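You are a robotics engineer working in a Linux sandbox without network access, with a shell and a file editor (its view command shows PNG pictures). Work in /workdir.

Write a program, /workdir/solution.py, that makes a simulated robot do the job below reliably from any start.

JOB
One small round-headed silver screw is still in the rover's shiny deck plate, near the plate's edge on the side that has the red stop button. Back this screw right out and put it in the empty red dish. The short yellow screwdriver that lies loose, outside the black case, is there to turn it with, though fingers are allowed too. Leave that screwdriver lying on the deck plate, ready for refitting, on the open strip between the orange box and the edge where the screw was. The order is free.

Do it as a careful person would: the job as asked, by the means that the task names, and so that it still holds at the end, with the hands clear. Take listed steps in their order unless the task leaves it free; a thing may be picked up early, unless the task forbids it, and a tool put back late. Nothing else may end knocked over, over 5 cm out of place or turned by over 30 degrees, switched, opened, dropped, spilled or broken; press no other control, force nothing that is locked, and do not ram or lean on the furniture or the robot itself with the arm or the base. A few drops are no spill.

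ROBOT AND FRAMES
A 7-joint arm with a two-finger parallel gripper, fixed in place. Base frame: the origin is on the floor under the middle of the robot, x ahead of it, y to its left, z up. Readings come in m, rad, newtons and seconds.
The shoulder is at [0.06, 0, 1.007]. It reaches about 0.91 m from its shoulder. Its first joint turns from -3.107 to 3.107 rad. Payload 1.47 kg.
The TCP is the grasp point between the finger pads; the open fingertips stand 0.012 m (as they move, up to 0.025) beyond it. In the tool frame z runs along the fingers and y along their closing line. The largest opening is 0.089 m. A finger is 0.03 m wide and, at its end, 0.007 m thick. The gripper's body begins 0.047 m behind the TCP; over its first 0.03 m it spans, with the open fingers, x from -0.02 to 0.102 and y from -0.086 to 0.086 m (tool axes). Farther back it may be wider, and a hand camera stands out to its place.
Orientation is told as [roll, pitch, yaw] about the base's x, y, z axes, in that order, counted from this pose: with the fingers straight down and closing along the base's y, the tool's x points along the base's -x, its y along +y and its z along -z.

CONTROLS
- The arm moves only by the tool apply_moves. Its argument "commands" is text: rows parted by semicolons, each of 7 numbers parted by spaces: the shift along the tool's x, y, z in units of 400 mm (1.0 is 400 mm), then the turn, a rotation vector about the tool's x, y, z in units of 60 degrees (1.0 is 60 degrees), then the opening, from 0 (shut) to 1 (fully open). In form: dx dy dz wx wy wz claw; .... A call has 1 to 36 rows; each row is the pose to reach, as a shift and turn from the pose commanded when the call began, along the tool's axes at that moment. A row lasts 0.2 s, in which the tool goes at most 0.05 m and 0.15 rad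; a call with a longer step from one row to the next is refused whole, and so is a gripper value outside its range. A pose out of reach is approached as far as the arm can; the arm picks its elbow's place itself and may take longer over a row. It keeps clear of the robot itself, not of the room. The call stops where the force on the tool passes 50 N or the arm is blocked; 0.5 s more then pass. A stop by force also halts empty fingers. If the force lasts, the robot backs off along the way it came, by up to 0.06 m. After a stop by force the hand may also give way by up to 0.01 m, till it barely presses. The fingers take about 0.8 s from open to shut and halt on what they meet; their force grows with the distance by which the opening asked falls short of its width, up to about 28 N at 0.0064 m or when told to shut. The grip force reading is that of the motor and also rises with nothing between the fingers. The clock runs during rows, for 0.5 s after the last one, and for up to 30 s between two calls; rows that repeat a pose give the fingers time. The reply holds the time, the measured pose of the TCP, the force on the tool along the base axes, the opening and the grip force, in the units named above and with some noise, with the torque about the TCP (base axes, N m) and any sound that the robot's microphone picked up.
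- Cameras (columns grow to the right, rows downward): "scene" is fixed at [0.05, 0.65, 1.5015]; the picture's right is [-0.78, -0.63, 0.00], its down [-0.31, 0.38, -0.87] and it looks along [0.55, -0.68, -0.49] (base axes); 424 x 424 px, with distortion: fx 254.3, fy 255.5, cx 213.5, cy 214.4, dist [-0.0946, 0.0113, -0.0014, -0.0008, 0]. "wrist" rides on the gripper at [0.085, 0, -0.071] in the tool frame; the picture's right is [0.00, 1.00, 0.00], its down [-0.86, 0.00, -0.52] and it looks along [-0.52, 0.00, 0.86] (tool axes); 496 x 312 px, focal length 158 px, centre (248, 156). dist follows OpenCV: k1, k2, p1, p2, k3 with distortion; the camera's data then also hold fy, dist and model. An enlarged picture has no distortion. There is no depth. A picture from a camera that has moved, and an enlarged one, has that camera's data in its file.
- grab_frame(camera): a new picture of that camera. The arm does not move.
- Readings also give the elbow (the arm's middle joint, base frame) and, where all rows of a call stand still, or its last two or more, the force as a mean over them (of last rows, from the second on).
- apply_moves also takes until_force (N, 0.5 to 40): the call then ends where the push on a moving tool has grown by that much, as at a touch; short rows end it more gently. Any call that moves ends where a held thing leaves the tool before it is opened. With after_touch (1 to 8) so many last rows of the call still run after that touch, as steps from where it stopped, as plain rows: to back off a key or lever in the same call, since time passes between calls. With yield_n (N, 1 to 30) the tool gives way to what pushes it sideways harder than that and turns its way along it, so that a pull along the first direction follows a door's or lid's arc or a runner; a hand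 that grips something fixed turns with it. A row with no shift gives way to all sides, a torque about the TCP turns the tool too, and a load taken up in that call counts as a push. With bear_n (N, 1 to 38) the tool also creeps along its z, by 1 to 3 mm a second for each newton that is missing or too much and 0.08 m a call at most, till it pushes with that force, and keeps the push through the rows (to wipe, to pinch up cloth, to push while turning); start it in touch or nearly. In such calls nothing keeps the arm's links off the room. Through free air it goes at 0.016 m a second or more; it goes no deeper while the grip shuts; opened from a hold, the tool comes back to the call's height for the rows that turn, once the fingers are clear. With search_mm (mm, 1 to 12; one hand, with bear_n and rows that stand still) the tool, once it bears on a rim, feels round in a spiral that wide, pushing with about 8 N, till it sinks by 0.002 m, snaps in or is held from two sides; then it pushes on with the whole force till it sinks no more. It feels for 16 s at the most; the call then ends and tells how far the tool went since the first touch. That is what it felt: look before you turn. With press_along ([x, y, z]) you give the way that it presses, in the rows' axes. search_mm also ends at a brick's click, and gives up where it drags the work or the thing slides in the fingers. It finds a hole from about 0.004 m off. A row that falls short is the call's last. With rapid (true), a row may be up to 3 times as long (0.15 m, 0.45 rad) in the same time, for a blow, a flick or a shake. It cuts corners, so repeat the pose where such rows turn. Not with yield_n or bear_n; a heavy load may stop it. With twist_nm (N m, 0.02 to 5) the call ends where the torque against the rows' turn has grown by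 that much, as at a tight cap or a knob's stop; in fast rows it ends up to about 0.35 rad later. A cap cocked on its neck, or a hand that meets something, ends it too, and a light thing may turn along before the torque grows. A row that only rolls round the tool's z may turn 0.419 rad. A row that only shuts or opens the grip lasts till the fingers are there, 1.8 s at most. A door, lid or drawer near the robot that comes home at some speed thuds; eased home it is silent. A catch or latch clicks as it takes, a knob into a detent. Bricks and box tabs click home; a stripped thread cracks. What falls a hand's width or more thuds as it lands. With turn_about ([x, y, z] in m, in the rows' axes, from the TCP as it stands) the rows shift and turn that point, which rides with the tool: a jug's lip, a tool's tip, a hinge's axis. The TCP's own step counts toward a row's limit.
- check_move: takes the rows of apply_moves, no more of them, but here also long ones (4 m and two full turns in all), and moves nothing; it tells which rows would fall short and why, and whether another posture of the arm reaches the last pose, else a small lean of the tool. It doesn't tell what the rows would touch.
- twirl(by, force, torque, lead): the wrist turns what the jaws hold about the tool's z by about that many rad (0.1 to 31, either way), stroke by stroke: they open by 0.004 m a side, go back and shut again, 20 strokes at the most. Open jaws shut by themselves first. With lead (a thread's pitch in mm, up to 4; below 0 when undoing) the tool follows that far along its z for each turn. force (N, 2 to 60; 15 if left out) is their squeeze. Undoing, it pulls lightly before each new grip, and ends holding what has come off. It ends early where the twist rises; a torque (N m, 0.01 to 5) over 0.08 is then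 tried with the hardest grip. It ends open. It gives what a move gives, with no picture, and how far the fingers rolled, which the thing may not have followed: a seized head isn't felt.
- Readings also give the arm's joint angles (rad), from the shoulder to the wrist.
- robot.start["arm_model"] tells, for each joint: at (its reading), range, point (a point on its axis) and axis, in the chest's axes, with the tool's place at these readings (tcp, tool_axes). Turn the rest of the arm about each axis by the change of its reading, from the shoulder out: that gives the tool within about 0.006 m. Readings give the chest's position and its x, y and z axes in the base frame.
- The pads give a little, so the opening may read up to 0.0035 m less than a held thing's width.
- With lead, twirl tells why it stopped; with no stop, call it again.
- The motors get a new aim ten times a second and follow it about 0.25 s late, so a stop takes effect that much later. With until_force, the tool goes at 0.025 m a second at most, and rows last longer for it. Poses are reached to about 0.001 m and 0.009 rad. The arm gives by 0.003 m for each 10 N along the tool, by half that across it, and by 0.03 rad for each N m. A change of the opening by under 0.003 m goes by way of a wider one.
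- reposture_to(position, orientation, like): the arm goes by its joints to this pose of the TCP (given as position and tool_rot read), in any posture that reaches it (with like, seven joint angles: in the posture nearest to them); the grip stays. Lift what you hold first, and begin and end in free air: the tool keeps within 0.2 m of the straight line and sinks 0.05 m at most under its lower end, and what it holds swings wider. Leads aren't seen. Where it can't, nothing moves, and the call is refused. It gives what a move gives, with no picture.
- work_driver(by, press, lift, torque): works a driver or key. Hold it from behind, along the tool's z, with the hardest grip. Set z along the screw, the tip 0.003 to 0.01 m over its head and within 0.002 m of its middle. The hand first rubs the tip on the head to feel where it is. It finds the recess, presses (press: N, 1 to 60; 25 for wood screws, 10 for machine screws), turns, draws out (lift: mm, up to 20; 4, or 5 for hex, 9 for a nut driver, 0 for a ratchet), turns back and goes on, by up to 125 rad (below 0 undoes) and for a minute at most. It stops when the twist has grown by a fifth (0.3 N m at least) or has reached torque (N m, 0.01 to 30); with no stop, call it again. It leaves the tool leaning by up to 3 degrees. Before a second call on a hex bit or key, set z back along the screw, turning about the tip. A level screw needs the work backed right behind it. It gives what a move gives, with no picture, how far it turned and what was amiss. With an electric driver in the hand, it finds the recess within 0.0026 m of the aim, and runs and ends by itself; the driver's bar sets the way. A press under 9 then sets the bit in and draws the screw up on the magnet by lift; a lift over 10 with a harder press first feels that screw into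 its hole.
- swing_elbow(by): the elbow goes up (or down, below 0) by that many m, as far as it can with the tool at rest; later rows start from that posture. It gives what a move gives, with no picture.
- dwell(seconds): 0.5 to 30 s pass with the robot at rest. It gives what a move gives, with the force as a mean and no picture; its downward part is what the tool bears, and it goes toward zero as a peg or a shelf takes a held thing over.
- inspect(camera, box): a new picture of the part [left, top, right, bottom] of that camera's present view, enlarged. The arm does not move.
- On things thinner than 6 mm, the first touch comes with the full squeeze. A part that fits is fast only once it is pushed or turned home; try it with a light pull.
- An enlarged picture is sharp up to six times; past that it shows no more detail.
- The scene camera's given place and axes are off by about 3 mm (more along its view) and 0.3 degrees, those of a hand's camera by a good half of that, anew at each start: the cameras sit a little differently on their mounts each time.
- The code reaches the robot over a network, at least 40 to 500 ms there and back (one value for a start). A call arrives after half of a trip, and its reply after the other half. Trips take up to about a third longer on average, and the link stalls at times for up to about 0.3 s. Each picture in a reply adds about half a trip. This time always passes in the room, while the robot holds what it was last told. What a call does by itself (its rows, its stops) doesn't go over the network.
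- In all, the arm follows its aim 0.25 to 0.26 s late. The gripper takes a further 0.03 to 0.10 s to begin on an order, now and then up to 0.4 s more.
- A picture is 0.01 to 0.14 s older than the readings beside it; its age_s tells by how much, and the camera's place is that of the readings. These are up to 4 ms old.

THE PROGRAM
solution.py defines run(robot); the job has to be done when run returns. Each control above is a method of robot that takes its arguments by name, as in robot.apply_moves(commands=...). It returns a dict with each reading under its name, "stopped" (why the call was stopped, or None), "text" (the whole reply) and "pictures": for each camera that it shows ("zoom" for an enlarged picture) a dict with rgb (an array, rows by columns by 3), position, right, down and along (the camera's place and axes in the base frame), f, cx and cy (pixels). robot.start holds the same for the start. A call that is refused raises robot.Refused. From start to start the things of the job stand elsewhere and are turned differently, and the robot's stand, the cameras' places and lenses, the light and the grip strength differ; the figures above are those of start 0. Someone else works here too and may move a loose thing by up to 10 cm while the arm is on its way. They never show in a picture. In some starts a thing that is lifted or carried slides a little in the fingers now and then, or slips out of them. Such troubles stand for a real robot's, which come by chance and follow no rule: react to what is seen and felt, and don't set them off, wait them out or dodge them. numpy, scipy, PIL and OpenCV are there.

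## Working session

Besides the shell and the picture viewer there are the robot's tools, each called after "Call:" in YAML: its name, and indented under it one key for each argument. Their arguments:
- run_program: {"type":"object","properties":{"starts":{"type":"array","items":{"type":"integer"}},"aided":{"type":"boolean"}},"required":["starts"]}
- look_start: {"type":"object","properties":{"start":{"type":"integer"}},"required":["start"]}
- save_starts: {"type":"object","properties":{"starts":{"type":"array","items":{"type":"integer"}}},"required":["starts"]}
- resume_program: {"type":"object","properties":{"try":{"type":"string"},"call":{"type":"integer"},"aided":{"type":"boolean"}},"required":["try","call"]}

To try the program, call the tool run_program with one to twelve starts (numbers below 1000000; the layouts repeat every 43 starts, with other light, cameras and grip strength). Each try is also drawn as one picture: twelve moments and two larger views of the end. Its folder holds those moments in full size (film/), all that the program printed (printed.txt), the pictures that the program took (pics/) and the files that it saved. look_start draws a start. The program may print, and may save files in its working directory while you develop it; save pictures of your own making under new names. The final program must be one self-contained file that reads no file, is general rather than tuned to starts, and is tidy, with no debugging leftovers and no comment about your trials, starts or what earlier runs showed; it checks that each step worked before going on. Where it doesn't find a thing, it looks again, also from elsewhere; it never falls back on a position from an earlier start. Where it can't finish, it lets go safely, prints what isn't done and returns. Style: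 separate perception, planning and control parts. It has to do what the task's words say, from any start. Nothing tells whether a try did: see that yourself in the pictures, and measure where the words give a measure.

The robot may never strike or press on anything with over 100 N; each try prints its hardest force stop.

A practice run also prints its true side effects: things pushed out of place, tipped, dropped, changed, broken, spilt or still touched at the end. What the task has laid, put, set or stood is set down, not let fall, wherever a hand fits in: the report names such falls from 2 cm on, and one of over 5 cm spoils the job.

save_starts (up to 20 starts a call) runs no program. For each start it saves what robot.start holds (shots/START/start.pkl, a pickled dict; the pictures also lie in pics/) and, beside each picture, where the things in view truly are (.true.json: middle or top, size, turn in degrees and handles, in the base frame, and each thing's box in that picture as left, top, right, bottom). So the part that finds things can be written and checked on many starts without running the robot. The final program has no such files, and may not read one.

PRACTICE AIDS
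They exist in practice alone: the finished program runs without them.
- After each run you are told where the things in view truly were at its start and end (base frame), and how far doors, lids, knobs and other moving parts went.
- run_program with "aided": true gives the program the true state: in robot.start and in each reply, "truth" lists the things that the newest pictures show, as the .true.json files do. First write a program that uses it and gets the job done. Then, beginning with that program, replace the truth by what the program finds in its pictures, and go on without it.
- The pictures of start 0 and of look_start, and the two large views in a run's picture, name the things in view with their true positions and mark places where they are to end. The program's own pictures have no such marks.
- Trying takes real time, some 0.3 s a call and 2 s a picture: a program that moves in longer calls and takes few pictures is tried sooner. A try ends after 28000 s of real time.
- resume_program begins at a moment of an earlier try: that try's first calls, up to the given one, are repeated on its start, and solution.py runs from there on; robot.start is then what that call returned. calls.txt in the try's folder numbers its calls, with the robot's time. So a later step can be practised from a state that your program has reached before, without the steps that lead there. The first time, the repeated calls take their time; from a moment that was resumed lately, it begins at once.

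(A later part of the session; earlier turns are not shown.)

Call:
run_program:
  starts: [10,11,14,12]
  aided: true

```text
start 10: the program ran to its end; ended at 280 s after 147 calls; force stops 0; side effects: none; picture: runs/021_start10/film.png
truly, at the start (base frame, m): deck screw middle [0.54, 0.331, 1.073], turned -45.0 degrees; red parts dish middle [0.409, 0.448, 0.767], turned -164.0 degrees; short cross screwdriver middle [0.345, 0.15, 0.76], turned -45.0 degrees; rover deck top [0.627, 0.315, 1.068], turned -45.0 degrees; red stop button middle [0.689, 0.232, 1.138], slid to 0.0 (shut 0.0, open 0.006); rear port wheel middle [0.578, 0.014, 0.878], turned to -4.5 degrees (shut 0.0, open 360.0); helix antenna middle [0.612, 0.372, 1.324], turned -45.0 degrees
truly, at the end (base frame, m): deck screw middle [0.434, 0.433, 0.758], turned 74.0 degrees; red parts dish middle [0.409, 0.448, 0.767], turned -164.0 degrees; short cross screwdriver middle [0.594, 0.33, 1.079], turned 134.0 degrees; rover deck top [0.627, 0.315, 1.067], turned -45.0 degrees; red stop button middle [0.689, 0.233, 1.137], slid to 0.0 (shut 0.0, open 0.006); helix antenna middle [0.612, 0.372, 1.324], turned -45.0 degrees; black cable loop middle [0.714, 0.448, 1.183], slid to -0.0 (shut 0.0, open 0.018); orange box lid middle [0.782, 0.403, 1.187], turned to 5.8 degrees (shut 6.0, open 118.0); camera wing knob middle [0.61, 0.496, 1.236], turned to -0.0 degrees (shut -90.0, open 0.0); battery pack middle [0.798, 0.405, 1.107], turned -45.0 degrees; rover middle [0.689, 0.405, 1.053], turned -45.0 degrees; camera head middle [0.604, 0.558, 1.228], turned to -0.0 degrees (shut 0.0, open 50.0); rear port wheel middle [0.578, 0.014, 0.878], turned to -4.4 degrees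 (shut 0.0, open 360.0); whip aerial middle [0.732, 0.579, 1.304], turned -45.0 degrees; helix antenna middle [0.8, 0.573, 1.337], turned -45.0 degrees
truly, parts that move: red stop button slides from 0 (shut) to 6 (open) mm: 0 at the start, 0 to 0 on the way, 0 at the end; rear port wheel turns from 0 (shut) to 360 (open) degrees: -4.5 at the start, -4.5 to -4.4 on the way, -4.4 at the end; orange box lid turns from 6 (shut) to 118 (open) degrees: 5.8 at the start, 5.8 to 5.8 on the way, 5.8 at the end; black cable loop slides from 0 (shut) to 18 (open) mm: -0 at the start, -0 to -0 on the way, -0 at the end; camera wing knob turns from -90 (shut) to 0 (open) degrees: -0 at the start, -0 to -0 on the way, -0 at the end; camera head turns from 0 (shut) to 50 (open) degrees: -0 at the start, -0 to -0 on the way, -0 at the end; battery isolator knob turns from 0 (shut) to 90 (open) degrees: 90 at the start, 90 to 90 on the way, 90 at the end; front port wheel turns from 0 (shut) to 360 (open) degrees: 2.1 at the start, 2.1 to 2.2 on the way, 2.2 at the end
trouble: it was moved
trouble: it was moved
trouble: it was moved
trouble: it was moved

start 11: the program ran to its end; ended at 419 s after 216 calls; force stops 0; side effects: none; picture: runs/021_start11/film.png
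truly, at the start (base frame, m): red parts dish middle [0.758, 0.38, 0.769], turned -48.0 degrees; short cross screwdriver middle [0.478, 0.165, 0.76], turned 9.0 degrees; rover deck top [0.666, 0.031, 1.068], turned -90.0 degrees; red stop button middle [0.651, -0.071, 1.138], slid to 0.0 (shut 0.0, open 0.006); rear port wheel middle [0.418, -0.147, 0.878], turned to -4.6 degrees (shut 0.0, open 360.0); helix antenna middle [0.695, 0.082, 1.324], turned -90.0 degrees
truly, at the end (base frame, m): deck screw middle [0.768, 0.382, 0.76], turned 136.0 degrees; red parts dish middle [0.759, 0.38, 0.769], turned -48.0 degrees; short cross screwdriver middle [0.478, 0.165, 0.76], turned 9.0 degrees; rover deck top [0.666, 0.032, 1.067], turned -90.0 degrees; red stop button middle [0.651, -0.071, 1.138], slid to 0.0 (shut 0.0, open 0.006); helix antenna middle [0.695, 0.083, 1.324], turned -90.0 degrees; black cable loop middle [0.822, 0.064, 1.184], slid to -0.0 (shut 0.0, open 0.018); orange box lid middle [0.837, -0.016, 1.187], turned to 5.8 degrees (shut 6.0, open 118.0); rover middle [0.773, 0.051, 1.053], turned -90.0 degrees; battery pack middle [0.85, -0.026, 1.107], turned -90.0 degrees; rear port wheel middle [0.418, -0.146, 0.878], turned to -4.4 degrees (shut 0.0, open 360.0); battery isolator knob middle [0.808, -0.166, 1.027], turned to 90.0 degrees (shut 0.0, open 90.0); camera head middle [0.822, 0.219, 1.228], turned to -0.0 degrees (shut 0.0, open 50.0); front port wheel middle [0.469, 0.321, 0.878], turned to 2.9 degrees (shut 0.0, open 360.0)
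truly, parts that move: red stop button slides from 0 (shut) to 6 (open) mm: 0 at the start, 0 to 0 on the way, 0 at the end; rear port wheel turns from 0 (shut) to 360 (open) degrees: -4.6 at the start, -4.6 to -4.4 on the way, -4.4 at the end; orange box lid turns from 6 (shut) to 118 (open) degrees: 5.8 at the start, 5.8 to 5.8 on the way, 5.8 at the end; camera head turns from 0 (shut) to 50 (open) degrees: -0 at the start, -0 to -0 on the way, -0 at the end; battery isolator knob turns from 0 (shut) to 90 (open) degrees: 90 at the start, 90 to 90 on the way, 90 at the end; front port wheel turns from 0 (shut) to 360 (open) degrees: 2.7 at the start, 2.7 to 2.9 on the way, 2.9 at the end; pendant power knob turns from 0 (shut) to 90 (open) degrees: 0 at the start, 0 to 0 on the way, 0 at the end; pendant reverse key slides from 0 (shut) to 2 (open) mm: -0 at the start, -0 to -0 on the way, -0 at the end
trouble: it was moved
trouble: it was moved
trouble: it was moved
trouble: it was moved
trouble: it was moved
trouble: it was moved
trouble: it was moved
trouble: it was moved
Not done: the screwdriver is not on the strip (it was moved).

start 14: the program ran to its end; ended at 324 s after 176 calls; force stops 0; side effects: none; picture: runs/021_start14/film.png
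truly, at the start (base frame, m): red parts dish middle [0.572, -0.077, 0.807], turned -154.0 degrees; short cross screwdriver middle [0.491, 0.148, 0.76], turned -152.0 degrees; rover deck top [0.717, 0.027, 1.068], turned -90.0 degrees; red stop button middle [0.702, -0.075, 1.138], slid to 0.0 (shut 0.0, open 0.006); helix antenna middle [0.746, 0.079, 1.324], turned -90.0 degrees; rear port wheel middle [0.469, -0.151, 0.878], turned to -3.4 degrees (shut 0.0, open 360.0)
truly, at the end (base frame, m): deck screw middle [0.586, -0.064, 0.76], turned -4.0 degrees; red parts dish middle [0.571, -0.077, 0.807], turned -155.0 degrees; short cross screwdriver middle [0.696, 0.06, 1.078], turned 90.0 degrees; rover deck top [0.717, 0.027, 1.067], turned -90.0 degrees; camera wing knob middle [0.832, 0.167, 1.236], turned to -0.0 degrees (shut -90.0, open 0.0); helix antenna middle [0.746, 0.078, 1.324], turned -90.0 degrees; camera head middle [0.872, 0.215, 1.228], turned to -0.0 degrees (shut 0.0, open 50.0); red stop button middle [0.702, -0.075, 1.137], slid to 0.0 (shut 0.0, open 0.006); black cable loop middle [0.872, 0.059, 1.183], slid to -0.0 (shut 0.0, open 0.018); rover middle [0.824, 0.046, 1.053], turned -90.0 degrees; orange box lid middle [0.888, -0.02, 1.187], turned to 5.8 degrees (shut 6.0, open 118.0); battery pack middle [0.9, -0.03, 1.107], turned -90.0 degrees; front port wheel middle [0.52, 0.316, 0.878], turned to 0.2 degrees (shut 0.0, open 360.0); whip aerial middle [0.977, 0.14, 1.304], turned -90.0 degrees; helix antenna middle [1.021, 0.087, 1.337], turned -90.0 degrees; computer mouse middle [0.807, 0.163, 0.769], turned -106.0 degrees
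truly, parts that move: red stop button slides from 0 (shut) to 6 (open) mm: 0 at the start, 0 to 0 on the way, 0 at the end; rear port wheel turns from 0 (shut) to 360 (open) degrees: -3.4 at the start, -3.5 to -3.4 on the way, -3.4 at the end; orange box lid turns from 6 (shut) to 118 (open) degrees: 5.8 at the start, 5.8 to 5.8 on the way, 5.8 at the end; black cable loop slides from 0 (shut) to 18 (open) mm: -0 at the start, -0 to -0 on the way, -0 at the end; camera wing knob turns from -90 (shut) to 0 (open) degrees: -0 at the start, -0 to -0 on the way, -0 at the end; camera head turns from 0 (shut) to 50 (open) degrees: -0 at the start, -0 to -0 on the way, -0 at the end; battery isolator knob turns from 0 (shut) to 90 (open) degrees: 90 at the start, 90 to 90 on the way, 90 at the end; front port wheel turns from 0 (shut) to 360 (open) degrees: 0.3 at the start, 0.2 to 0.3 on the way, 0.2 at the end
trouble: the fingers did not close on its handle
trouble: the fingers did not close on its handle
trouble: the fingers did not close on its handle

start 12: the program ran to its end; ended at 392 s after 231 calls; force stops 0; side effects: none; picture: runs/021_start12/film.png
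truly, at the start (base frame, m): red parts dish middle [0.481, 0.007, 0.787], turned 3.0 degrees; short cross screwdriver middle [0.383, 0.206, 0.76], turned -106.0 degrees; rover deck top [0.728, 0.141, 1.077], turned -90.0 degrees
truly, at the end (base frame, m): deck screw middle [0.675, 0.183, 1.078], turned 66.0 degrees; red parts dish middle [0.482, 0.007, 0.796], turned 4.0 degrees; short cross screwdriver middle [0.635, 0.158, 1.04], turned 94.0 degrees; rover deck top [0.727, 0.111, 1.073], turned -89.0 degrees; rear port wheel middle [0.476, -0.076, 0.896], turned to -12.0 degrees (shut 0.0, open 360.0); red stop button middle [0.715, 0.011, 1.147], slid to 0.0 (shut 0.0, open 0.006)
truly, parts that move: red stop button slides from 0 (shut) to 6 (open) mm: 0 at the start, 0 to 0 on the way, 0 at the end; orange box lid turns from 6 (shut) to 118 (open) degrees: 5.8 at the start, 5.8 to 5.8 on the way, 5.8 at the end; black cable loop slides from 0 (shut) to 18 (open) mm: -0 at the start, -0 to -0 on the way, -0 at the end; camera wing knob turns from -90 (shut) to 0 (open) degrees: -0 at the start, -0 to -0 on the way, -0 at the end; rear port wheel turns from 0 (shut) to 360 (open) degrees: 2.6 at the start, -12 to 2.6 on the way, -12 at the end; camera head turns from 0 (shut) to 50 (open) degrees: -0 at the start, -0 to -0 on the way, -0 at the end; battery isolator knob turns from 0 (shut) to 90 (open) degrees: 90 at the start, 90 to 90 on the way, 90 at the end; front port wheel turns from 0 (shut) to 360 (open) degrees: -0 at the start, -1.8 to -0 on the way, -1.8 at the end
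trouble: the fingers are not on the screw's head
trouble: the fingertips did not meet the screw
trouble: the fingertips did not meet the screw
Not done: the screw is not in the dish (the fingertips did not meet the screw).
trouble: there is no clear way for the arm
trouble: it was moved
trouble: it was not found
Not done: the screwdriver is not on the strip (it was not found).
```

```bash
cd /workdir && for s in 10 11; do echo "=== $s"; awk '/>> move_driver/{f=1} f' runs/021_start$s/log.txt | cut -c1-200 | head -60; done; ls runs/021_start11/pics | tail -40 | tr '\n' ' '
```

```text
=== 10
>> move_driver
>> pick_driver
  #98 repos t=192.7 [-0.109  -0.3345 -0.2422] q [ 2.73  0.5  -2.08  2.75  0.69  0.81  0.94] F [0.0, 0.3, 0.3] w 0.0181 dq 0.09  
      TRUE short cros [ 0.009 -0.325 -0.296] yaw 1 tilt 23
  #99 grab_fr
      TRUE short cros [ 0.021 -0.324 -0.296] yaw 1 tilt 23
trouble: it was moved
DBG trouble it was moved
>> let_go
  #100 apply t=194.7 [-0.1092 -0.3342 -0.2421] q [ 2.73  0.5  -2.08  2.75  0.69  0.81  0.94] F [0.4, 0.7, 0.5] w 0.0362   
  #101 grab_fr
>> pick_driver
  #102 repos t=203.9 [-0.064  -0.2727 -0.1837] q [ 2.7   0.44 -2.21  2.6   0.59  0.78  0.19] F [-0.2, -1.2, -0.3] w 0.0362 dq 0.00  
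  #103 grab_fr
trouble: it was moved
DBG trouble it was moved
>> let_go
  #104 apply t=205.8 [-0.0641 -0.2727 -0.1838] q [ 2.7   0.44 -2.21  2.6   0.59  0.78  0.2 ] F [-0.2, -0.3, -0.5] w 0.0362   
  #105 grab_fr
>> pick_driver
  #106 repos t=212.4 [-0.0745 -0.3455 -0.2486] q [ 2.67  0.48 -2.12  2.81  0.8   0.73  0.48] F [0.6, -0.1, 0.0] w 0.0362 dq 0.07  
  #107 grab_fr
trouble: it was moved
DBG trouble it was moved
>> let_go
  #108 apply t=214.2 [-0.0746 -0.345  -0.2484] q [ 2.67  0.48 -2.12  2.81  0.8   0.73  0.48] F [1.2, 0.1, -0.2] w 0.0362   
  #109 grab_fr
>> pick_driver
  #110 repos t=223.5 [-0.0612 -0.3343 -0.2418] q [ 2.69  0.36 -2.21  2.75  0.6   0.71 -0.62] F [0.1, -0.3, 0.2] w 0.0362 dq 0.01  
  #111 grab_fr
trouble: it was moved
DBG trouble it was moved
>> let_go
  #112 apply t=225.2 [-0.0613 -0.3345 -0.2418] q [ 2.69  0.36 -2.2   2.75  0.6   0.71 -0.62] F [-0.4, -0.3, -0.8] w 0.0362   
  #113 grab_fr
>> pick_driver
  #114 repos t=233.9 [ 0.0002 -0.2666 -0.0929] q [ 2.6   0.53 -2.45  2.5   0.78  0.97  0.06] F [-0.8, 0.6, 0.6] w 0.0362 dq 0.11 like [ 2.71  0.49 -2.55  2.51  0.72  0.93  0.11]  
  #115 repos t=235.1 [ 0.0171 -0.3052 -0.0891] q [ 2.59  0.58 -2.59  2.56  0.81  1.05  0.33] F [-0.9, 0.7, 0.1] w 0.0362 dq 0.12 like [ 2.71  0.54 -2.69  2.57  0.74  1.    0.38]  
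  #116 repos t=236.1 [-0.0049 -0.3443 -0.1725] q [ 2.53  0.54 -2.44  2.7   0.82  0.97  0.39] F [0.4, 0.1, -0.5] w 0.0362 dq 0.13 like [ 2.66  0.49 -2.56  2.72  0.76  0.92  0.44]  
  #117 grab_fr
  #118 repos t=238.0 [-0.0305 -0.3311 -0.2283] q [ 2.56  0.51 -2.12  2.79  0.87  0.67  0.49] F [-0.6, 0.5, -1.0] w 0.0362 dq 0.06  
  #119 grab_fr
  #120 apply t=239.9 [-0.0302 -0.3309 -0.228 ] q [ 2.56  0.51 -2.12  2.79  0.87  0.67  0.49] F [0.1, -0.8, -0.6] w 0.0362   
  #121 apply t=241.2 [-0.0306 -0.3292 -0.2441] q [ 2.52  0.44 -2.05  2.79  0.88  0.58  0.49] F [-0.4, -0.6, -0.8] w 0.0362   
  #122 apply t=242.4 [-0.0309 -0.3294 -0.243 ] q [ 2.52  0.45 -2.04  2.79  0.88  0.58  0.5 ] F [-0.1, 0.2, 0.2] w 0.0362   
  #123 grab_fr
  #124 apply t=244.0 [-0.0297 -0.328  -0.2518] q [ 2.49  0.4  -2.    2.79  0.88  0.53  0.5 ] F [-0.6, 0.1, 0.6] w 0.0362   
  #125 apply t=245.3 [-0.0306 -0.3281 -0.2531] q [ 2.48  0.39 -1.99  2.79  0.87  0.53  0.5 ] F [-0.3, 0.5, 1.1] w 0.0362   
  #126 grab_fr
  #127 apply t=248.3 [-0.0288 -0.325  -0.2772] q [ 2.33  0.23 -1.82  2.79  0.82  0.37  0.54] F [-0.2, -0.6, -0.1] w 0.0362   
  #128 apply t=249.9 [-0.0289 -0.325  -0.2773] q [ 2.33  0.23 -1.82  2.79  0.82  0.37  0.54] F [0.0, -0.9, 0.4] w 0.019   
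      TRUE short cros [ 0.021 -0.323 -0.296] yaw 0 tilt 23
  #129 grab_fr
DBG slide -0.0007462108839748307 [0.004  0.     0.0208] 0.019
  #130 apply t=252.2 [-0.0452 -0.3307 -0.2484] q [ 2.55  0.47 -2.01  2.81  0.93  0.59  0.51] F [0.0, 0.1, -1.4] w 0.019   
      TRUE short cros [ 0.006 -0.328 -0.266] yaw 0 tilt 23
>> lay_driver
  #131 repos t=258.8 [-0.1043 -0.3153 -0.211 ] q [ 2.54  0.49 -2.13  2.64  0.85  1.06  0.45] F [0.0, -0.1, -1.0] w 0.019 dq 0.08  
      TRUE short cros [-0.061 -0.308 -0.244] yaw 8 tilt 30
  #132 repos t=260.1 [-0.1114 -0.2621 -0.0872] q [ 2.51  0.48 -2.25  2.28  0.7   1.43  0.28] F [0.8, 0.0, 0.1] w 0.019 dq 0.10 like [ 2.61  0.43 -2.32  2.28  0.65  1.39  0.32]  
=== 11
>> move_driver
>> pick_driver
  #92 repos t=205.0 [-0.4089  0.0468 -0.1529] q [ 0.72  1.    0.01  0.81 -0.64  0.98 -1.18] F [0.7, -0.1, 0.7] w 0.018 dq 0.04  
  #93 repos t=206.6 [-0.3697  0.0352  0.037 ] q [ 0.61  0.48  0.08  1.31 -0.94  0.74 -1.21] F [-0.4, -0.2, 0.0] w 0.018 dq 0.01  
  #94 repos t=209.2 [-0.1416 -0.1624  0.0157] q [ 0.31 -0.5   0.02  2.54 -1.57  0.21 -1.31] F [0.1, 0.8, -0.3] w 0.018 dq 0.00  
  #95 repos t=210.3 [-0.0602 -0.2032 -0.1266] q [ 0.22 -0.4  -0.07  2.74 -1.65  0.18 -1.34] F [1.5, 0.7, -0.4] w 0.018 dq 0.02  
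  #96 grab_fr
  #97 repos t=212.3 [-0.0513 -0.2605 -0.2173] q [ 0.22 -0.26 -0.08  2.82 -1.72  0.13 -1.34] F [-0.2, 0.5, -1.2] w 0.018 dq 0.04  
  #98 grab_fr
  #99 repos t=214.3 [-0.1056 -0.2812 -0.2424] q [ 0.29 -0.14 -0.03  2.77 -1.73  0.06 -1.34] F [-0.3, 0.4, 0.7] w 0.018 dq 0.05  
  #100 grab_fr
  #101 apply t=216.8 [-0.1051 -0.2802 -0.2423] q [ 0.28 -0.14 -0.03  2.77 -1.7   0.04 -1.37] F [0.3, -0.2, 0.5] w 0.0357   
  #102 apply t=218.2 [-0.105  -0.2731 -0.2555] q [ 0.3  -0.05 -0.04  2.69 -1.92  0.05 -1.14] F [0.5, -0.1, -0.6] w 0.0357   
  #103 apply t=219.7 [-0.1056 -0.2744 -0.2566] q [ 0.3  -0.05 -0.04  2.69 -1.93  0.05 -1.12] F [-0.6, -0.8, -0.9] w 0.0357   
  #104 grab_fr
  #105 apply t=221.8 [-0.105  -0.2798 -0.2429] q [ 0.28 -0.13 -0.03  2.76 -1.77  0.04 -1.31] F [-0.7, 1.3, -0.3] w 0.0357   
trouble: it was moved
DBG trouble it was moved
>> let_go
  #106 apply t=223.2 [-0.1052 -0.28   -0.243 ] q [ 0.28 -0.13 -0.03  2.76 -1.77  0.04 -1.31] F [0.4, -0.2, 0.3] w 0.0357   
  #107 grab_fr
>> look_from [-0.05, -0.33, -0.03] [-0.05, -0.14, -0.32]
  #108 repos t=227.6 [-0.0614 -0.2749 -0.1916] q [ 0.06 -0.3  -0.12  2.82 -1.83 -0.19 -0.85] F [-0.2, -0.2, 1.2] w 0.0357 dq 0.06  
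  #109 repos t=229.8 [ 0.0057 -0.294  -0.1167] q [-0.33 -0.44 -0.24  2.83 -2.01 -0.63  0.26] F [0.5, 0.6, 0.3] w 0.0357 dq 0.02  
  #110 dwell t=231.1 [ 0.0058 -0.294  -0.117 ] q [-0.33 -0.44 -0.24  2.83 -2.01 -0.63  0.26] F [-0.5, -0.1, -0.2] w 0.0357   
  #111 grab_fr
DBG watch (array([-0.3193,  0.0825, -0.3446]), np.float64(1.0)) True 1 (array([-0.1126, -0.1975, -0.3089]), array([-0.1681,  0.9844]))
>> pick_driver
  #112 repos t=239.1 [-0.0814 -0.2928 -0.2348] q [ 0.07 -0.19  0.03  2.81 -1.79 -0.1  -1.04] F [-0.1, 0.4, 0.0] w 0.0357 dq 0.02  
  #113 grab_fr
  #114 repos t=241.2 [-0.1035 -0.2792 -0.2432] q [ 0.09 -0.13  0.15  2.76 -1.74  0.02 -1.34] F [-0.4, 0.0, 0.2] w 0.0357 dq 0.08  
  #115 grab_fr
  #116 apply t=243.4 [-0.1031 -0.279  -0.2427] q [ 0.09 -0.13  0.15  2.75 -1.74  0.01 -1.33] F [0.5, -0.2, 0.0] w 0.0357   
  #117 apply t=244.9 [-0.103  -0.2714 -0.2556] q [ 0.12 -0.05  0.14  2.68 -1.96  0.04 -1.11] F [-0.4, -0.4, 0.6] w 0.0357   
  #118 apply t=246.4 [-0.1035 -0.2722 -0.2556] q [ 0.12 -0.05  0.14  2.68 -1.95  0.04 -1.11] F [0.3, 0.2, 1.1] w 0.0357   
  #119 grab_fr
  #120 apply t=248.4 [-0.1039 -0.2803 -0.2435] q [ 0.1  -0.13  0.16  2.75 -1.77  0.03 -1.3 ] F [-0.7, 0.2, 0.3] w 0.0357   
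trouble: it was moved
DBG trouble it was moved
>> let_go
  #121 apply t=249.8 [-0.1039 -0.2798 -0.2432] q [ 0.1  -0.13  0.15  2.75 -1.77  0.02 -1.3 ] F [0.3, -1.3, 0.3] w 0.0357   
  #122 grab_fr
>> look_from [-0.05, -0.33, -0.03] [-0.05, -0.14, -0.32]
  #123 repos t=254.0 [-0.058  -0.2766 -0.1882] q [-0.11 -0.31  0.03  2.82 -1.83 -0.26 -0.77] F [0.0, 0.7, -0.1] w 0.0357 dq 0.05  
  #124 repos t=256.1 [ 0.0051 -0.2942 -0.1161] q [-0.44 -0.44 -0.15  2.84 -1.98 -0.67  0.23] F [-0.4, 0.3, -0.3] w 0.0357 dq 0.02  
  #125 dwell t=257.4 [ 0.005  -0.294  -0.1163] q [-0.44 -0.44 -0.15  2.84 -1.98 -0.67  0.23] F [0.2, 0.3, -0.3] w 0.0357   
  #126 grab_fr
DBG watch (array([-0.3193,  0.0825, -0.3446]), np.float64(1.0)) True 1 (array([-0.1127, -0.1979, -0.3089]), array([-0.1685,  0.9844]))
>> pick_driver
  #127 repos t=266.4 [-0.0826 -0.2926 -0.236 ] q [-0.01 -0.18  0.12  2.79 -1.83 -0.11 -1.03] F [0.4, -0.2, -0.4] w 0.0357 dq 0.02  
  #128 grab_fr
  #129 repos t=268.4 [-0.1035 -0.2786 -0.2426] q [-0.   -0.13  0.24  2.74 -1.79  0.   -1.28] F [-1.0, 0.4, 0.4] w 0.0357 dq 0.06  
  #130 grab_fr
  #131 apply t=270.6 [-0.1034 -0.2787 -0.2426] q [-0.   -0.13  0.24  2.74 -1.79  0.   -1.28] F [-0.1, 0.0, 0.5] w 0.0357   
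  #132 apply t=272.2 [-0.1037 -0.2722 -0.2556] q [ 0.03 -0.05  0.22  2.68 -2.    0.03 -1.06] F [0.5, -0.4, 1.2] w 0.0357   
  #133 apply t=273.7 [-0.1036 -0.2722 -0.2567] q [ 0.03 -0.04  0.23  2.68 -1.95  0.04 -1.12] F [-0.6, -0.7, -0.2] w 0.0357   
  #134 grab_fr
  #135 apply t=275.7 [-0.1031 -0.2806 -0.2437] q [-0.   -0.13  0.24  2.76 -1.74  0.01 -1.34] F [1.4, 0.1, 1.0] w 0.0357   
trouble: it was moved
DBG trouble it was moved
188_wrist.json 188_wrist.png 190_wrist.json 190_wrist.png 192_wrist.json 192_wrist.png 197_wrist.json 197_wrist.png 200_wrist.json 200_wrist.png 204_wrist.json 204_wrist.png 207_wrist.json 207_wrist.png 209_wrist.json 209_wrist.png 213_wrist.json 213_wrist.png 216_wrist.json 216_wrist.png 220_wrist.json 220_wrist.png 223_wrist.json 223_wrist.png 225_wrist.json 225_wrist.png 229_wrist.json 229_wrist.png 232_wrist.json 232_wrist.png 237_wrist.json 237_wrist.png 239_wrist.json 239_wrist.png 241_wrist.json 241_wrist.png 245_wrist.json 245_wrist.png 248_wrist.json 248_wrist.png 
```

```bash
cd /workdir && cat mos.py; cat dev/load.py; ls runs/021_start10/pics | tr '\n' ' '; echo; ls runs/021_start11/pics | head -70| tr '\n' ' '; sed -n 95,110p runs/021_start10/calls.txt | cut -c1-120
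```

```text
import sys,cv2,numpy as np
def mosaic(files,cols,out,scale=1,labels=None):
    ims=[cv2.imread(f) if isinstance(f,str) else f for f in files]
    ims=[cv2.resize(i,None,fx=scale,fy=scale,interpolation=cv2.INTER_CUBIC if scale>1 else cv2.INTER_AREA) for i in ims]
    h=max(i.shape[0] for i in ims);w=max(i.shape[1] for i in ims)
    rows=(len(ims)+cols-1)//cols
    M=np.zeros((rows*h,cols*w,3),np.uint8)
    for k,i in enumerate(ims):
        i=i.copy()
        if labels: cv2.putText(i,str(labels[k]),(4,16),0,0.55,(0,255,255),2)
        M[k//cols*h:k//cols*h+i.shape[0],k%cols*w:k%cols*w+i.shape[1]]=i
    cv2.imwrite(out,M)
if __name__=='__main__':
    mosaic(sys.argv[4:],int(sys.argv[2]),sys.argv[1],float(sys.argv[3]),[f.split('/')[-1] for f in sys.argv[4:]])
import sys,json,pickle,glob,time,os
for _f in ('p1_model','p2_see','p3_plan','p4_control'):
    if os.path.exists(f'/workdir/src/{_f}.py'): exec(compile(open(f'/workdir/src/{_f}.py').read(),_f,'exec'))
np.set_printoptions(precision=4,suppress=True,linewidth=170)
sys.path.insert(0,'/workdir')
from mos import mosaic
def loadpic(f):
    d=json.load(open(f[:-4]+'.json')); p={k:(np.array(v,float) if isinstance(v,list) else v) for k,v in d.items()}
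    p['rgb']=cv2.imread(f)[:,:,::-1].copy(); p['file']=f; return p
def pproj(pic,P):
    d=np.asarray(P,float)-pic['position']; z=d@pic['along']
    return np.stack([pic['cx']+pic['f']*(d@pic['right'])/z, pic['cy']+pic['f']*(d@pic['down'])/z],-1),z
STARTS=[s for s in sorted(int(x) for x in os.listdir('/workdir/shots')) if os.path.exists(f'/workdir/shots/{s}/start.pkl')]
def truth(s):
    th={}
    for c in ('scene','wrist'):
        for t in json.load(open(f'/workdir/shots/{s}/pics/000_{c}.true.json'))['things']: th[t['name']]=t
    d=th['rover deck']; rov=rover_pose(d['top'][0],d['top'][1],np.radians(d['yaw'])); rov.p[2]=d['top'][2]
    D=th['red parts dish']; dish=Pose(np.array(D['centre'])-[0,0,0.0175],np.eye(3))
    S=th['short cross screwdriver']; R=turn(EZ,np.radians(S['yaw'])); drv=Pose(np.array(S['centre'])-0.045*R[:,0],R)
    return pickle.load(open(f'/workdir/shots/{s}/start.pkl','rb')),rov,dish,drv
def hand_at(r):
    P=Pose(np.array(r['position']),Rotation.from_euler('xyz',r['tool_rot']).as_matrix()@FINGERS_DOWN); h=hand_spheres(r['width']); return np.c_[P.out(h[:,:3]),h[:,3]]
def yaw_of(P): return np.degrees(np.arctan2(P.R[1,0],P.R[0,0]))
def dyaw(a,b): return (yaw_of(a)-yaw_of(b)+180)%360-180
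def pic_hand(pic,width=0.02):
    E=Pose(pic['position'],np.stack([pic['right'],pic['down'],pic['along']],1)); R=E.R@EYE.R.T; P=Pose(E.p-R@EYE.p,R); h=hand_spheres(width); return np.c_[P.out(h[:,:3]),h[:,3]]
def view_of(f,width=0.02):
    p=loadpic(f); return View(p,pic_hand(p,width))
000_scene.json 000_scene.png 000_wrist.json 000_wrist.png 005_zoom.json 005_zoom.png 008_zoom.json 008_zoom.png 012_zoom.json 012_zoom.png 017_wrist.json 017_wrist.png 021_wrist.json 021_wrist.png 029_zoom.json 029_zoom.png 032_zoom.json 032_zoom.png 088_wrist.json 088_wrist.png 090_wrist.json 090_wrist.png 092_wrist.json 092_wrist.png 094_wrist.json 094_wrist.png 097_wrist.json 097_wrist.png 099_wrist.json 099_wrist.png 101_wrist.json 101_wrist.png 103_wrist.json 103_wrist.png 106_wrist.json 106_wrist.png 108_wrist.json 108_wrist.png 113_zoom.json 113_zoom.png 121_zoom.json 121_zoom.png 123_wrist.json 123_wrist.png 126_wrist.json 126_wrist.png 128_wrist.json 128_wrist.png 131_wrist.json 131_wrist.png 133_wrist.json 133_wrist.png 135_wrist.json 135_wrist.png 138_wrist.json 138_wrist.png 140_wrist.json 140_wrist.png 145_wrist.json 145_wrist.png 147_wrist.json 147_wrist.png 151_wrist.json 151_wrist.png 154_wrist.json 154_wrist.png 158_wrist.json 158_wrist.png 168_wrist.json 168_wrist.png 177_wrist.json 177_wrist.png 
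000_scene.json 000_scene.png 000_wrist.json 000_wrist.png 005_zoom.json 005_zoom.png 009_zoom.json 009_zoom.png 013_zoom.json 013_zoom.png 018_wrist.json 018_wrist.png 023_wrist.json 023_wrist.png 029_wrist.json 029_wrist.png 035_wrist.json 035_wrist.png 042_zoom.json 042_zoom.png 044_zoom.json 044_zoom.png 095_wrist.json 095_wrist.png 097_wrist.json 097_wrist.png 099_wrist.json 099_wrist.png 102_wrist.json 102_wrist.png 105_wrist.json 105_wrist.png 107_wrist.json 107_wrist.png 109_wrist.json 109_wrist.png 115_zoom.json 115_zoom.png 121_wrist.json 121_wrist.png 123_wrist.json 123_wrist.png 125_wrist.json 125_wrist.png 130_wrist.json 130_wrist.png 133_wrist.json 133_wrist.png 138_wrist.json 138_wrist.png 140_wrist.json 140_wrist.png 142_wrist.json 142_wrist.png 147_wrist.json 147_wrist.png 150_wrist.json 150_wrist.png 155_wrist.json 155_wrist.png 157_wrist.json 157_wrist.png 159_wrist.json 159_wrist.png 164_wrist.json 164_wrist.png 167_wrist.json 167_wrist.png 171_wrist.json 171_wrist.png 95 183.4 s reposture_to
96 184.6 s dwell
97 184.7 s inspect
98 192.7 s reposture_to
99 192.9 s grab_frame
100 194.7 s apply_moves
101 194.8 s grab_frame
102 203.9 s reposture_to
103 204.0 s grab_frame
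104 205.8 s apply_moves
105 205.9 s grab_frame
106 212.4 s reposture_to
107 212.6 s grab_frame
108 214.2 s apply_moves
109 214.4 s grab_frame
110 223.5 s reposture_to
```

```bash
cd /workdir && P=runs/021_start10/pics; Q=runs/021_start11/pics; python3 mos.py tmp/m.png 3 1 $P/123_wrist.png $P/126_wrist.png $P/128_wrist.png $P/131_wrist.png $P/133_wrist.png $P/135_wrist.png $Q/123_wrist.png $Q/125_wrist.png $Q/130_wrist.png $Q/133_wrist.png $Q/138_wrist.png $Q/147_wrist.png; grep "<< line_up" runs/021_start1[01]/log.txt
```

```text
runs/021_start10/log.txt:<< line_up_on_screw rover [0.6275 0.3144 1.068 ] -45.38920260735909 screw top [0.5409 0.3299 1.084 ]
runs/021_start11/log.txt:<< line_up_on_screw rover [0.6657 0.0311 1.0679] -89.92425942166136 screw top [0.6148 0.1029 1.084 ]
```

View /workdir/tmp/m.png

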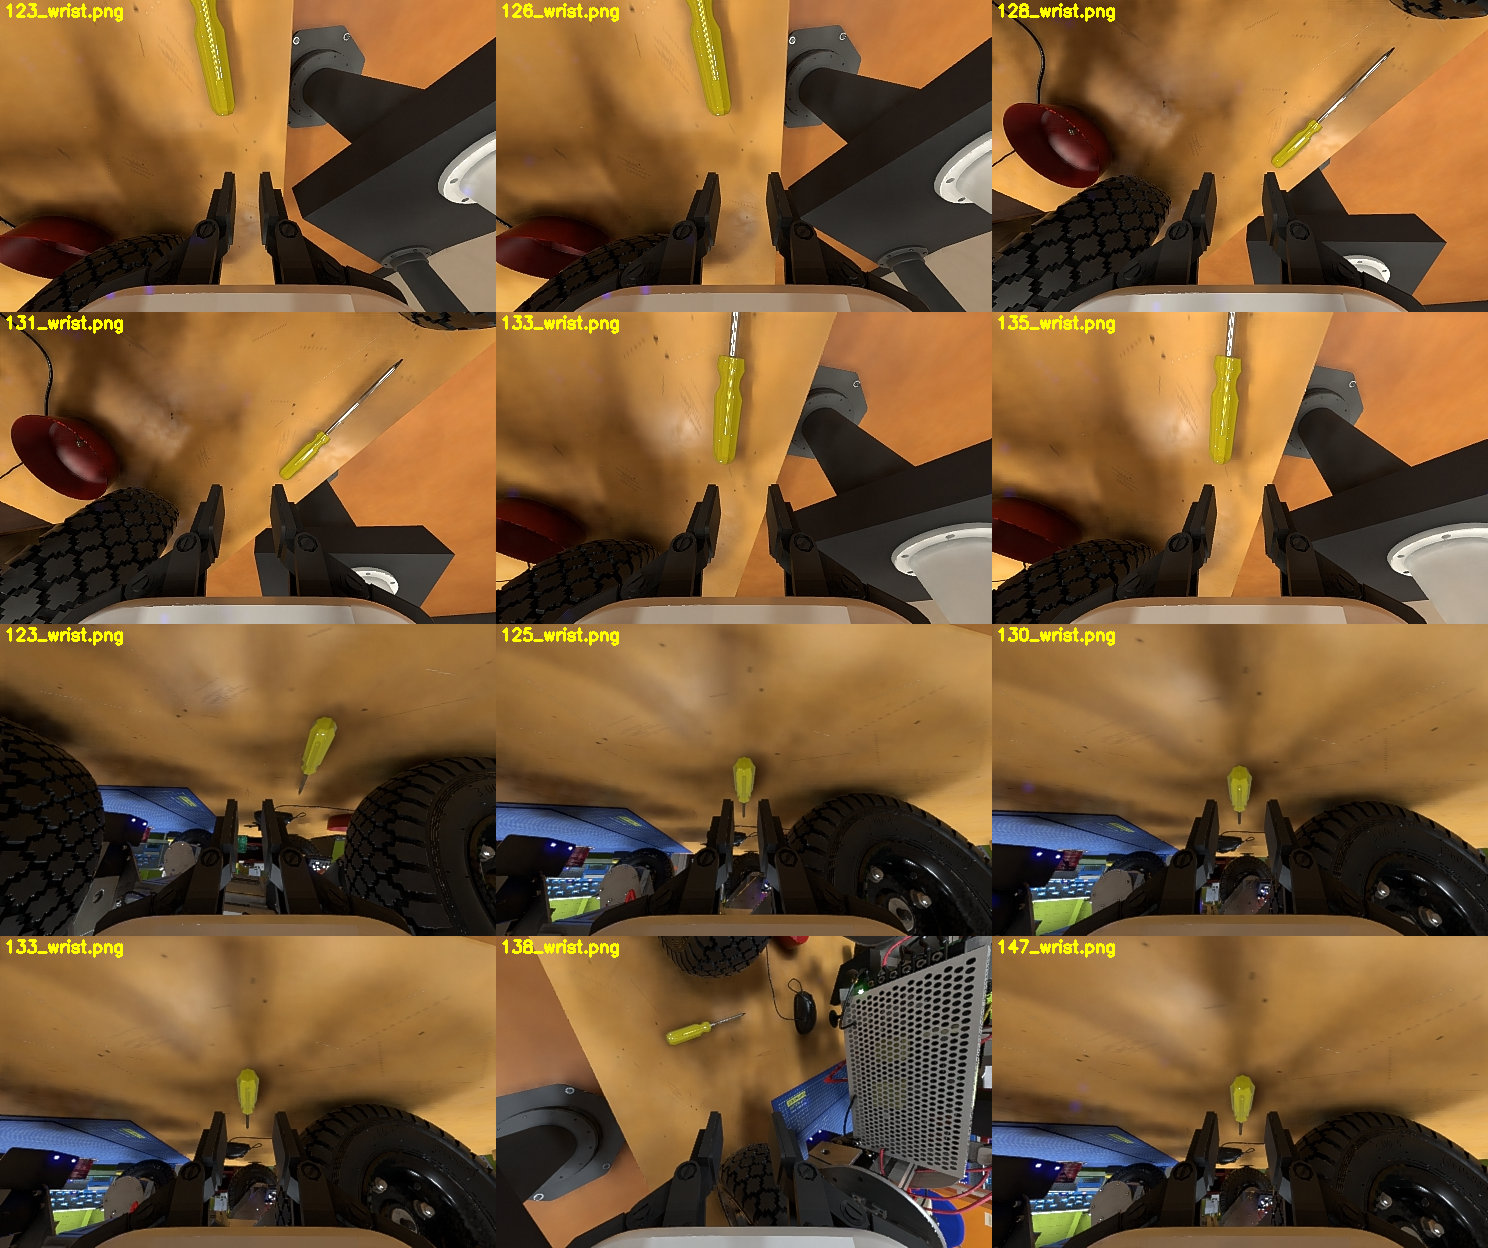

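```bash
cd /workdir && awk '/>> move_driver/{f=1} f' runs/021_start14/log.txt | cut -c1-220 | head -90
```

```text
>> move_driver
>> pick_driver
  #81 repos t=185.7 [-0.0005 -0.1966 -0.2553] q [ 1.48  0.63 -1.3   2.57 -0.64 -0.1  -1.05] F [-0.2, 0.0, 0.7] w 0.0181 dq 0.01  
  #82 grab_fr
  #83 repos t=187.8 [-0.0508 -0.2365 -0.2553] q [ 1.34  0.46 -1.25  2.74 -0.7  -0.55 -0.9 ] F [-0.6, -0.5, -0.1] w 0.0181 dq 0.04  
  #84 grab_fr
  #85 repos t=190.2 [-0.0528 -0.2495 -0.249 ] q [ 0.87  0.47 -0.87  2.83 -0.58 -0.98 -0.25] F [0.4, -0.9, 0.7] w 0.0181 dq 0.04  
  #86 grab_fr
  #87 repos t=192.4 [-0.0791 -0.2331 -0.2527] q [ 0.64  0.58 -0.55  2.77 -0.42 -1.2   0.18] F [-0.9, -0.1, -0.3] w 0.0181 dq 0.04  
  #88 grab_fr
  #89 repos t=194.0 [-0.099  -0.2423 -0.2649] q [ 0.63  0.62 -0.5   2.76 -0.41 -1.23  0.23] F [0.1, -0.2, -0.3] w 0.0181 dq 0.03  
  #90 grab_fr
  #91 apply t=196.2 [-0.099  -0.2421 -0.2649] q [ 0.63  0.62 -0.5   2.76 -0.42 -1.22  0.23] F [-0.1, -0.2, 1.0] w 0.0359   
  #92 apply t=197.5 [-0.1048 -0.2353 -0.274 ] q [ 0.64  0.65 -0.48  2.72 -0.39 -1.22  0.24] F [0.1, 0.4, -0.1] w 0.0359   
  #93 apply t=198.8 [-0.1037 -0.2346 -0.2738] q [ 0.63  0.65 -0.48  2.72 -0.4  -1.22  0.24] F [0.7, -0.1, 0.2] w 0.0359   
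  #94 grab_fr
  #95 apply t=200.6 [-0.1083 -0.2289 -0.2803] q [ 0.65  0.68 -0.45  2.7  -0.34 -1.21  0.25] F [0.4, 0.0, -0.5] w 0.0359   
  #96 apply t=201.9 [-0.1088 -0.2281 -0.2805] q [ 0.65  0.68 -0.45  2.7  -0.34 -1.2   0.25] F [-0.3, -0.3, -0.5] w 0.0359   
  #97 grab_fr
  #98 apply t=205.0 [-0.1143 -0.2158 -0.292 ] q [ 0.64  0.72 -0.43  2.63 -0.32 -1.19  0.26] F [0.0, 0.1, 0.6] w 0.0359  stopped in row 9: the force on the tool changed by as much as was aske 
  #99 apply t=205.9 [-0.1145 -0.2158 -0.2911] q [ 0.64  0.72 -0.43  2.64 -0.32 -1.19  0.26] F [-0.7, -0.1, 0.2] w 0.0359   
  #100 apply t=207.2 [-0.1146 -0.2158 -0.2911] q [ 0.64  0.72 -0.43  2.64 -0.32 -1.19  0.26] F [0.0, 0.4, -0.3] w 0.0359   
  #101 apply t=209.0 [-0.0996 -0.2427 -0.2648] q [ 0.63  0.62 -0.48  2.76 -0.39 -1.23  0.22] F [0.7, -0.3, 0.1] w 0.0359   
trouble: the fingers did not close on its handle
DBG trouble the fingers did not close on its handle
>> let_go
  #102 apply t=210.3 [-0.0994 -0.2428 -0.2652] q [ 0.63  0.62 -0.48  2.76 -0.39 -1.23  0.22] F [-0.7, -0.2, 0.2] w 0.0359   
  #103 grab_fr
>> pick_driver
  #104 repos t=215.9 [-0.099  -0.2448 -0.2647] q [ 0.59  0.6  -0.45  2.77 -0.4  -1.22  0.2 ] F [-0.2, 0.9, -1.0] w 0.0359 dq 0.03  
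  #105 grab_fr
  #106 apply t=217.9 [-0.099  -0.2449 -0.2645] q [ 0.6   0.6  -0.45  2.77 -0.4  -1.21  0.2 ] F [0.4, -0.1, 0.0] w 0.0359   
  #107 apply t=219.2 [-0.1055 -0.2354 -0.2743] q [ 0.6   0.64 -0.43  2.73 -0.35 -1.2   0.21] F [1.0, 0.1, -0.3] w 0.0359   
  #108 apply t=220.5 [-0.1054 -0.2354 -0.2744] q [ 0.6   0.64 -0.43  2.73 -0.35 -1.2   0.21] F [0.5, -0.5, 0.5] w 0.0359   
  #109 grab_fr
  #110 apply t=222.3 [-0.1075 -0.2287 -0.281 ] q [ 0.59  0.67 -0.42  2.69 -0.37 -1.2   0.22] F [0.4, -0.1, 0.0] w 0.0359   
  #111 apply t=223.6 [-0.1082 -0.2275 -0.28  ] q [ 0.59  0.66 -0.42  2.69 -0.37 -1.2   0.22] F [-0.1, 0.2, -0.7] w 0.0359   
  #112 grab_fr
  #113 apply t=226.8 [-0.1154 -0.2146 -0.2921] q [ 0.59  0.71 -0.39  2.63 -0.32 -1.18  0.23] F [0.2, 0.1, 1.4] w 0.0359  stopped in row 9: the force on the tool changed by as much as was aske 
  #114 apply t=227.7 [-0.1155 -0.2144 -0.2904] q [ 0.59  0.71 -0.39  2.63 -0.32 -1.18  0.23] F [0.3, 0.2, 0.1] w 0.0359   
  #115 apply t=229.1 [-0.1155 -0.2145 -0.2905] q [ 0.59  0.71 -0.39  2.63 -0.32 -1.18  0.23] F [0.0, 0.4, -0.2] w 0.0359   
  #116 apply t=231.0 [-0.0989 -0.2452 -0.2651] q [ 0.58  0.6  -0.44  2.77 -0.39 -1.22  0.18] F [0.1, 0.5, -0.3] w 0.0359   
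trouble: the fingers did not close on its handle
DBG trouble the fingers did not close on its handle
>> let_go
  #117 apply t=232.3 [-0.0992 -0.2451 -0.2652] q [ 0.58  0.6  -0.44  2.77 -0.39 -1.22  0.18] F [-0.7, 0.6, -0.1] w 0.0359   
  #118 grab_fr
>> pick_driver
  #119 repos t=237.5 [-0.0997 -0.2456 -0.2647] q [ 0.59  0.6  -0.43  2.78 -0.38 -1.21  0.18] F [0.1, 0.6, 0.6] w 0.0359 dq 0.00  
  #120 grab_fr
  #121 apply t=239.5 [-0.0996 -0.2456 -0.2644] q [ 0.59  0.6  -0.43  2.78 -0.38 -1.21  0.18] F [-0.9, -0.4, -0.6] w 0.0359   
  #122 apply t=240.8 [-0.1052 -0.235  -0.2743] q [ 0.58  0.64 -0.41  2.72 -0.38 -1.21  0.2 ] F [0.7, 0.9, 0.4] w 0.0359   
  #123 apply t=242.1 [-0.1038 -0.2346 -0.2741] q [ 0.58  0.64 -0.42  2.72 -0.38 -1.21  0.2 ] F [-0.5, 0.5, -0.1] w 0.0359   
  #124 grab_fr
  #125 apply t=243.9 [-0.1081 -0.2284 -0.2805] q [ 0.59  0.66 -0.39  2.7  -0.32 -1.2   0.21] F [-0.5, -0.3, 0.8] w 0.0359   
  #126 apply t=245.2 [-0.1091 -0.2289 -0.2804] q [ 0.6   0.66 -0.39  2.7  -0.31 -1.19  0.21] F [0.5, 0.0, -0.4] w 0.0359   
  #127 grab_fr
  #128 apply t=248.3 [-0.115  -0.2153 -0.2919] q [ 0.59  0.7  -0.37  2.64 -0.3  -1.18  0.22] F [-0.3, 0.2, -0.4] w 0.0359  stopped in row 9: the force on the tool changed by as much as was aske 
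  #129 apply t=249.2 [-0.1152 -0.2154 -0.2909] q [ 0.59  0.7  -0.37  2.64 -0.3  -1.17  0.22] F [-0.1, 0.0, -0.1] w 0.0359   
  #130 apply t=250.6 [-0.1152 -0.2153 -0.2909] q [ 0.59  0.7  -0.37  2.64 -0.3  -1.17  0.22] F [-0.5, 0.7, -0.5] w 0.0359   
  #131 apply t=252.5 [-0.0999 -0.246  -0.2647] q [ 0.57  0.59 -0.42  2.78 -0.39 -1.2   0.18] F [-0.5, 0.0, 0.7] w 0.0359   
trouble: the fingers did not close on its handle
DBG trouble the fingers did not close on its handle
>> let_go
  #132 apply t=253.8 [-0.1    -0.2457 -0.2649] q [ 0.57  0.59 -0.42  2.78 -0.39 -1.2   0.18] F [0.3, 0.7, -0.3] w 0.0359   
  #133 grab_fr
>> pick_driver
  #134 repos t=259.2 [-0.1    -0.2458 -0.2649] q [ 0.58  0.59 -0.42  2.78 -0.36 -1.2   0.18] F [-0.1, -0.1, -0.1] w 0.0359 dq 0.01  
  #135 grab_fr
  #136 apply t=261.2 [-0.1001 -0.2458 -0.2649] q [ 0.58  0.59 -0.42  2.78 -0.36 -1.2   0.18] F [0.6, 0.0, 0.6] w 0.0359   
  #137 apply t=262.5 [-0.1045 -0.2353 -0.2745] q [ 0.56  0.63 -0.4   2.73 -0.38 -1.2   0.18] F [0.3, -0.5, 0.1] w 0.0359   
  #138 apply t=263.8 [-0.1029 -0.2347 -0.2732] q [ 0.55  0.64 -0.4   2.72 -0.39 -1.21  0.19] F [-0.1, 0.3, 0.4] w 0.0359   
  #139 grab_fr
  #140 apply t=265.6 [-0.1085 -0.2293 -0.28  ] q [ 0.57  0.66 -0.38  2.7  -0.32 -1.2   0.2 ] F [-0.1, -0.3, -1.0] w 0.0359   
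  #141 apply t=266.9 [-0.1078 -0.2287 -0.2796] q [ 0.58  0.65 -0.38  2.71 -0.3  -1.19  0.2 ] F [-0.2, 0.8, -0.1] w 0.0359   
  #142 grab_fr
  #143 apply t=270.1 [-0.1157 -0.2143 -0.2921] q [ 0.58  0.7  -0.36  2.64 -0.28 -1.17  0.21] F [-0.2, -0.4, 0.1] w 0.0359  stopped in row 9: the force on the tool changed by as much as was aske 
  #144 apply t=271.0 [-0.1142 -0.2145 -0.2918] q [ 0.58  0.7  -0.36  2.64 -0.29 -1.17  0.21] F [0.4, -0.4, -0.5] w 0.0359   
  #145 apply t=272.6 [-0.1143 -0.2143 -0.291 ] q [ 0.57  0.7  -0.36  2.64 -0.3  -1.17  0.21] F [-0.8, 0.1, 0.6] w 0.0199   
      TRUE short cros [-0.101 -0.238 -0.307] yaw -62 tilt 0
  #146 grab_fr
DBG slide 0.00018011161118385838 [-0.0037  0.      0.0248] 0.0199
  #147 apply t=274.8 [-0.1017 -0.2277 -0.2758] q [ 0.56  0.64 -0.39  2.71 -0.34 -1.18  0.19] F [0.0, -0.6, -0.8] w 0.0199   
      TRUE short cros [-0.088 -0.251 -0.291] yaw -62 tilt 0
>> lay_driver
  #148 repos t=284.5 [-0.0668 -0.2199 -0.2336] q [ 0.52  0.53 -0.44  2.78 -0.34 -1.21  0.18] F [-0.4, 0.0, 1.0] w 0.0199 dq 0.01  
      TRUE short cros [-0.056 -0.243 -0.251] yaw -67 tilt 4
  #149 repos t=285.7 [-0.0832 -0.2039 -0.1135] q [ 0.5   0.28 -0.45  2.82 -0.37 -1.29  0.17] F [0.1, 1.0, -1.2] w 0.0199 dq 0.05  
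      TRUE short cros [-0.075 -0.221 -0.138] yaw -67 tilt 21
  #150 repos t=286.8 [-0.1082 -0.1807  0.0001] q [ 0.5   0.13 -0.42  2.73 -0.36 -1.35  0.17] F [1.1, -0.6, -1.4] w 0.0199 dq 0.07  
```

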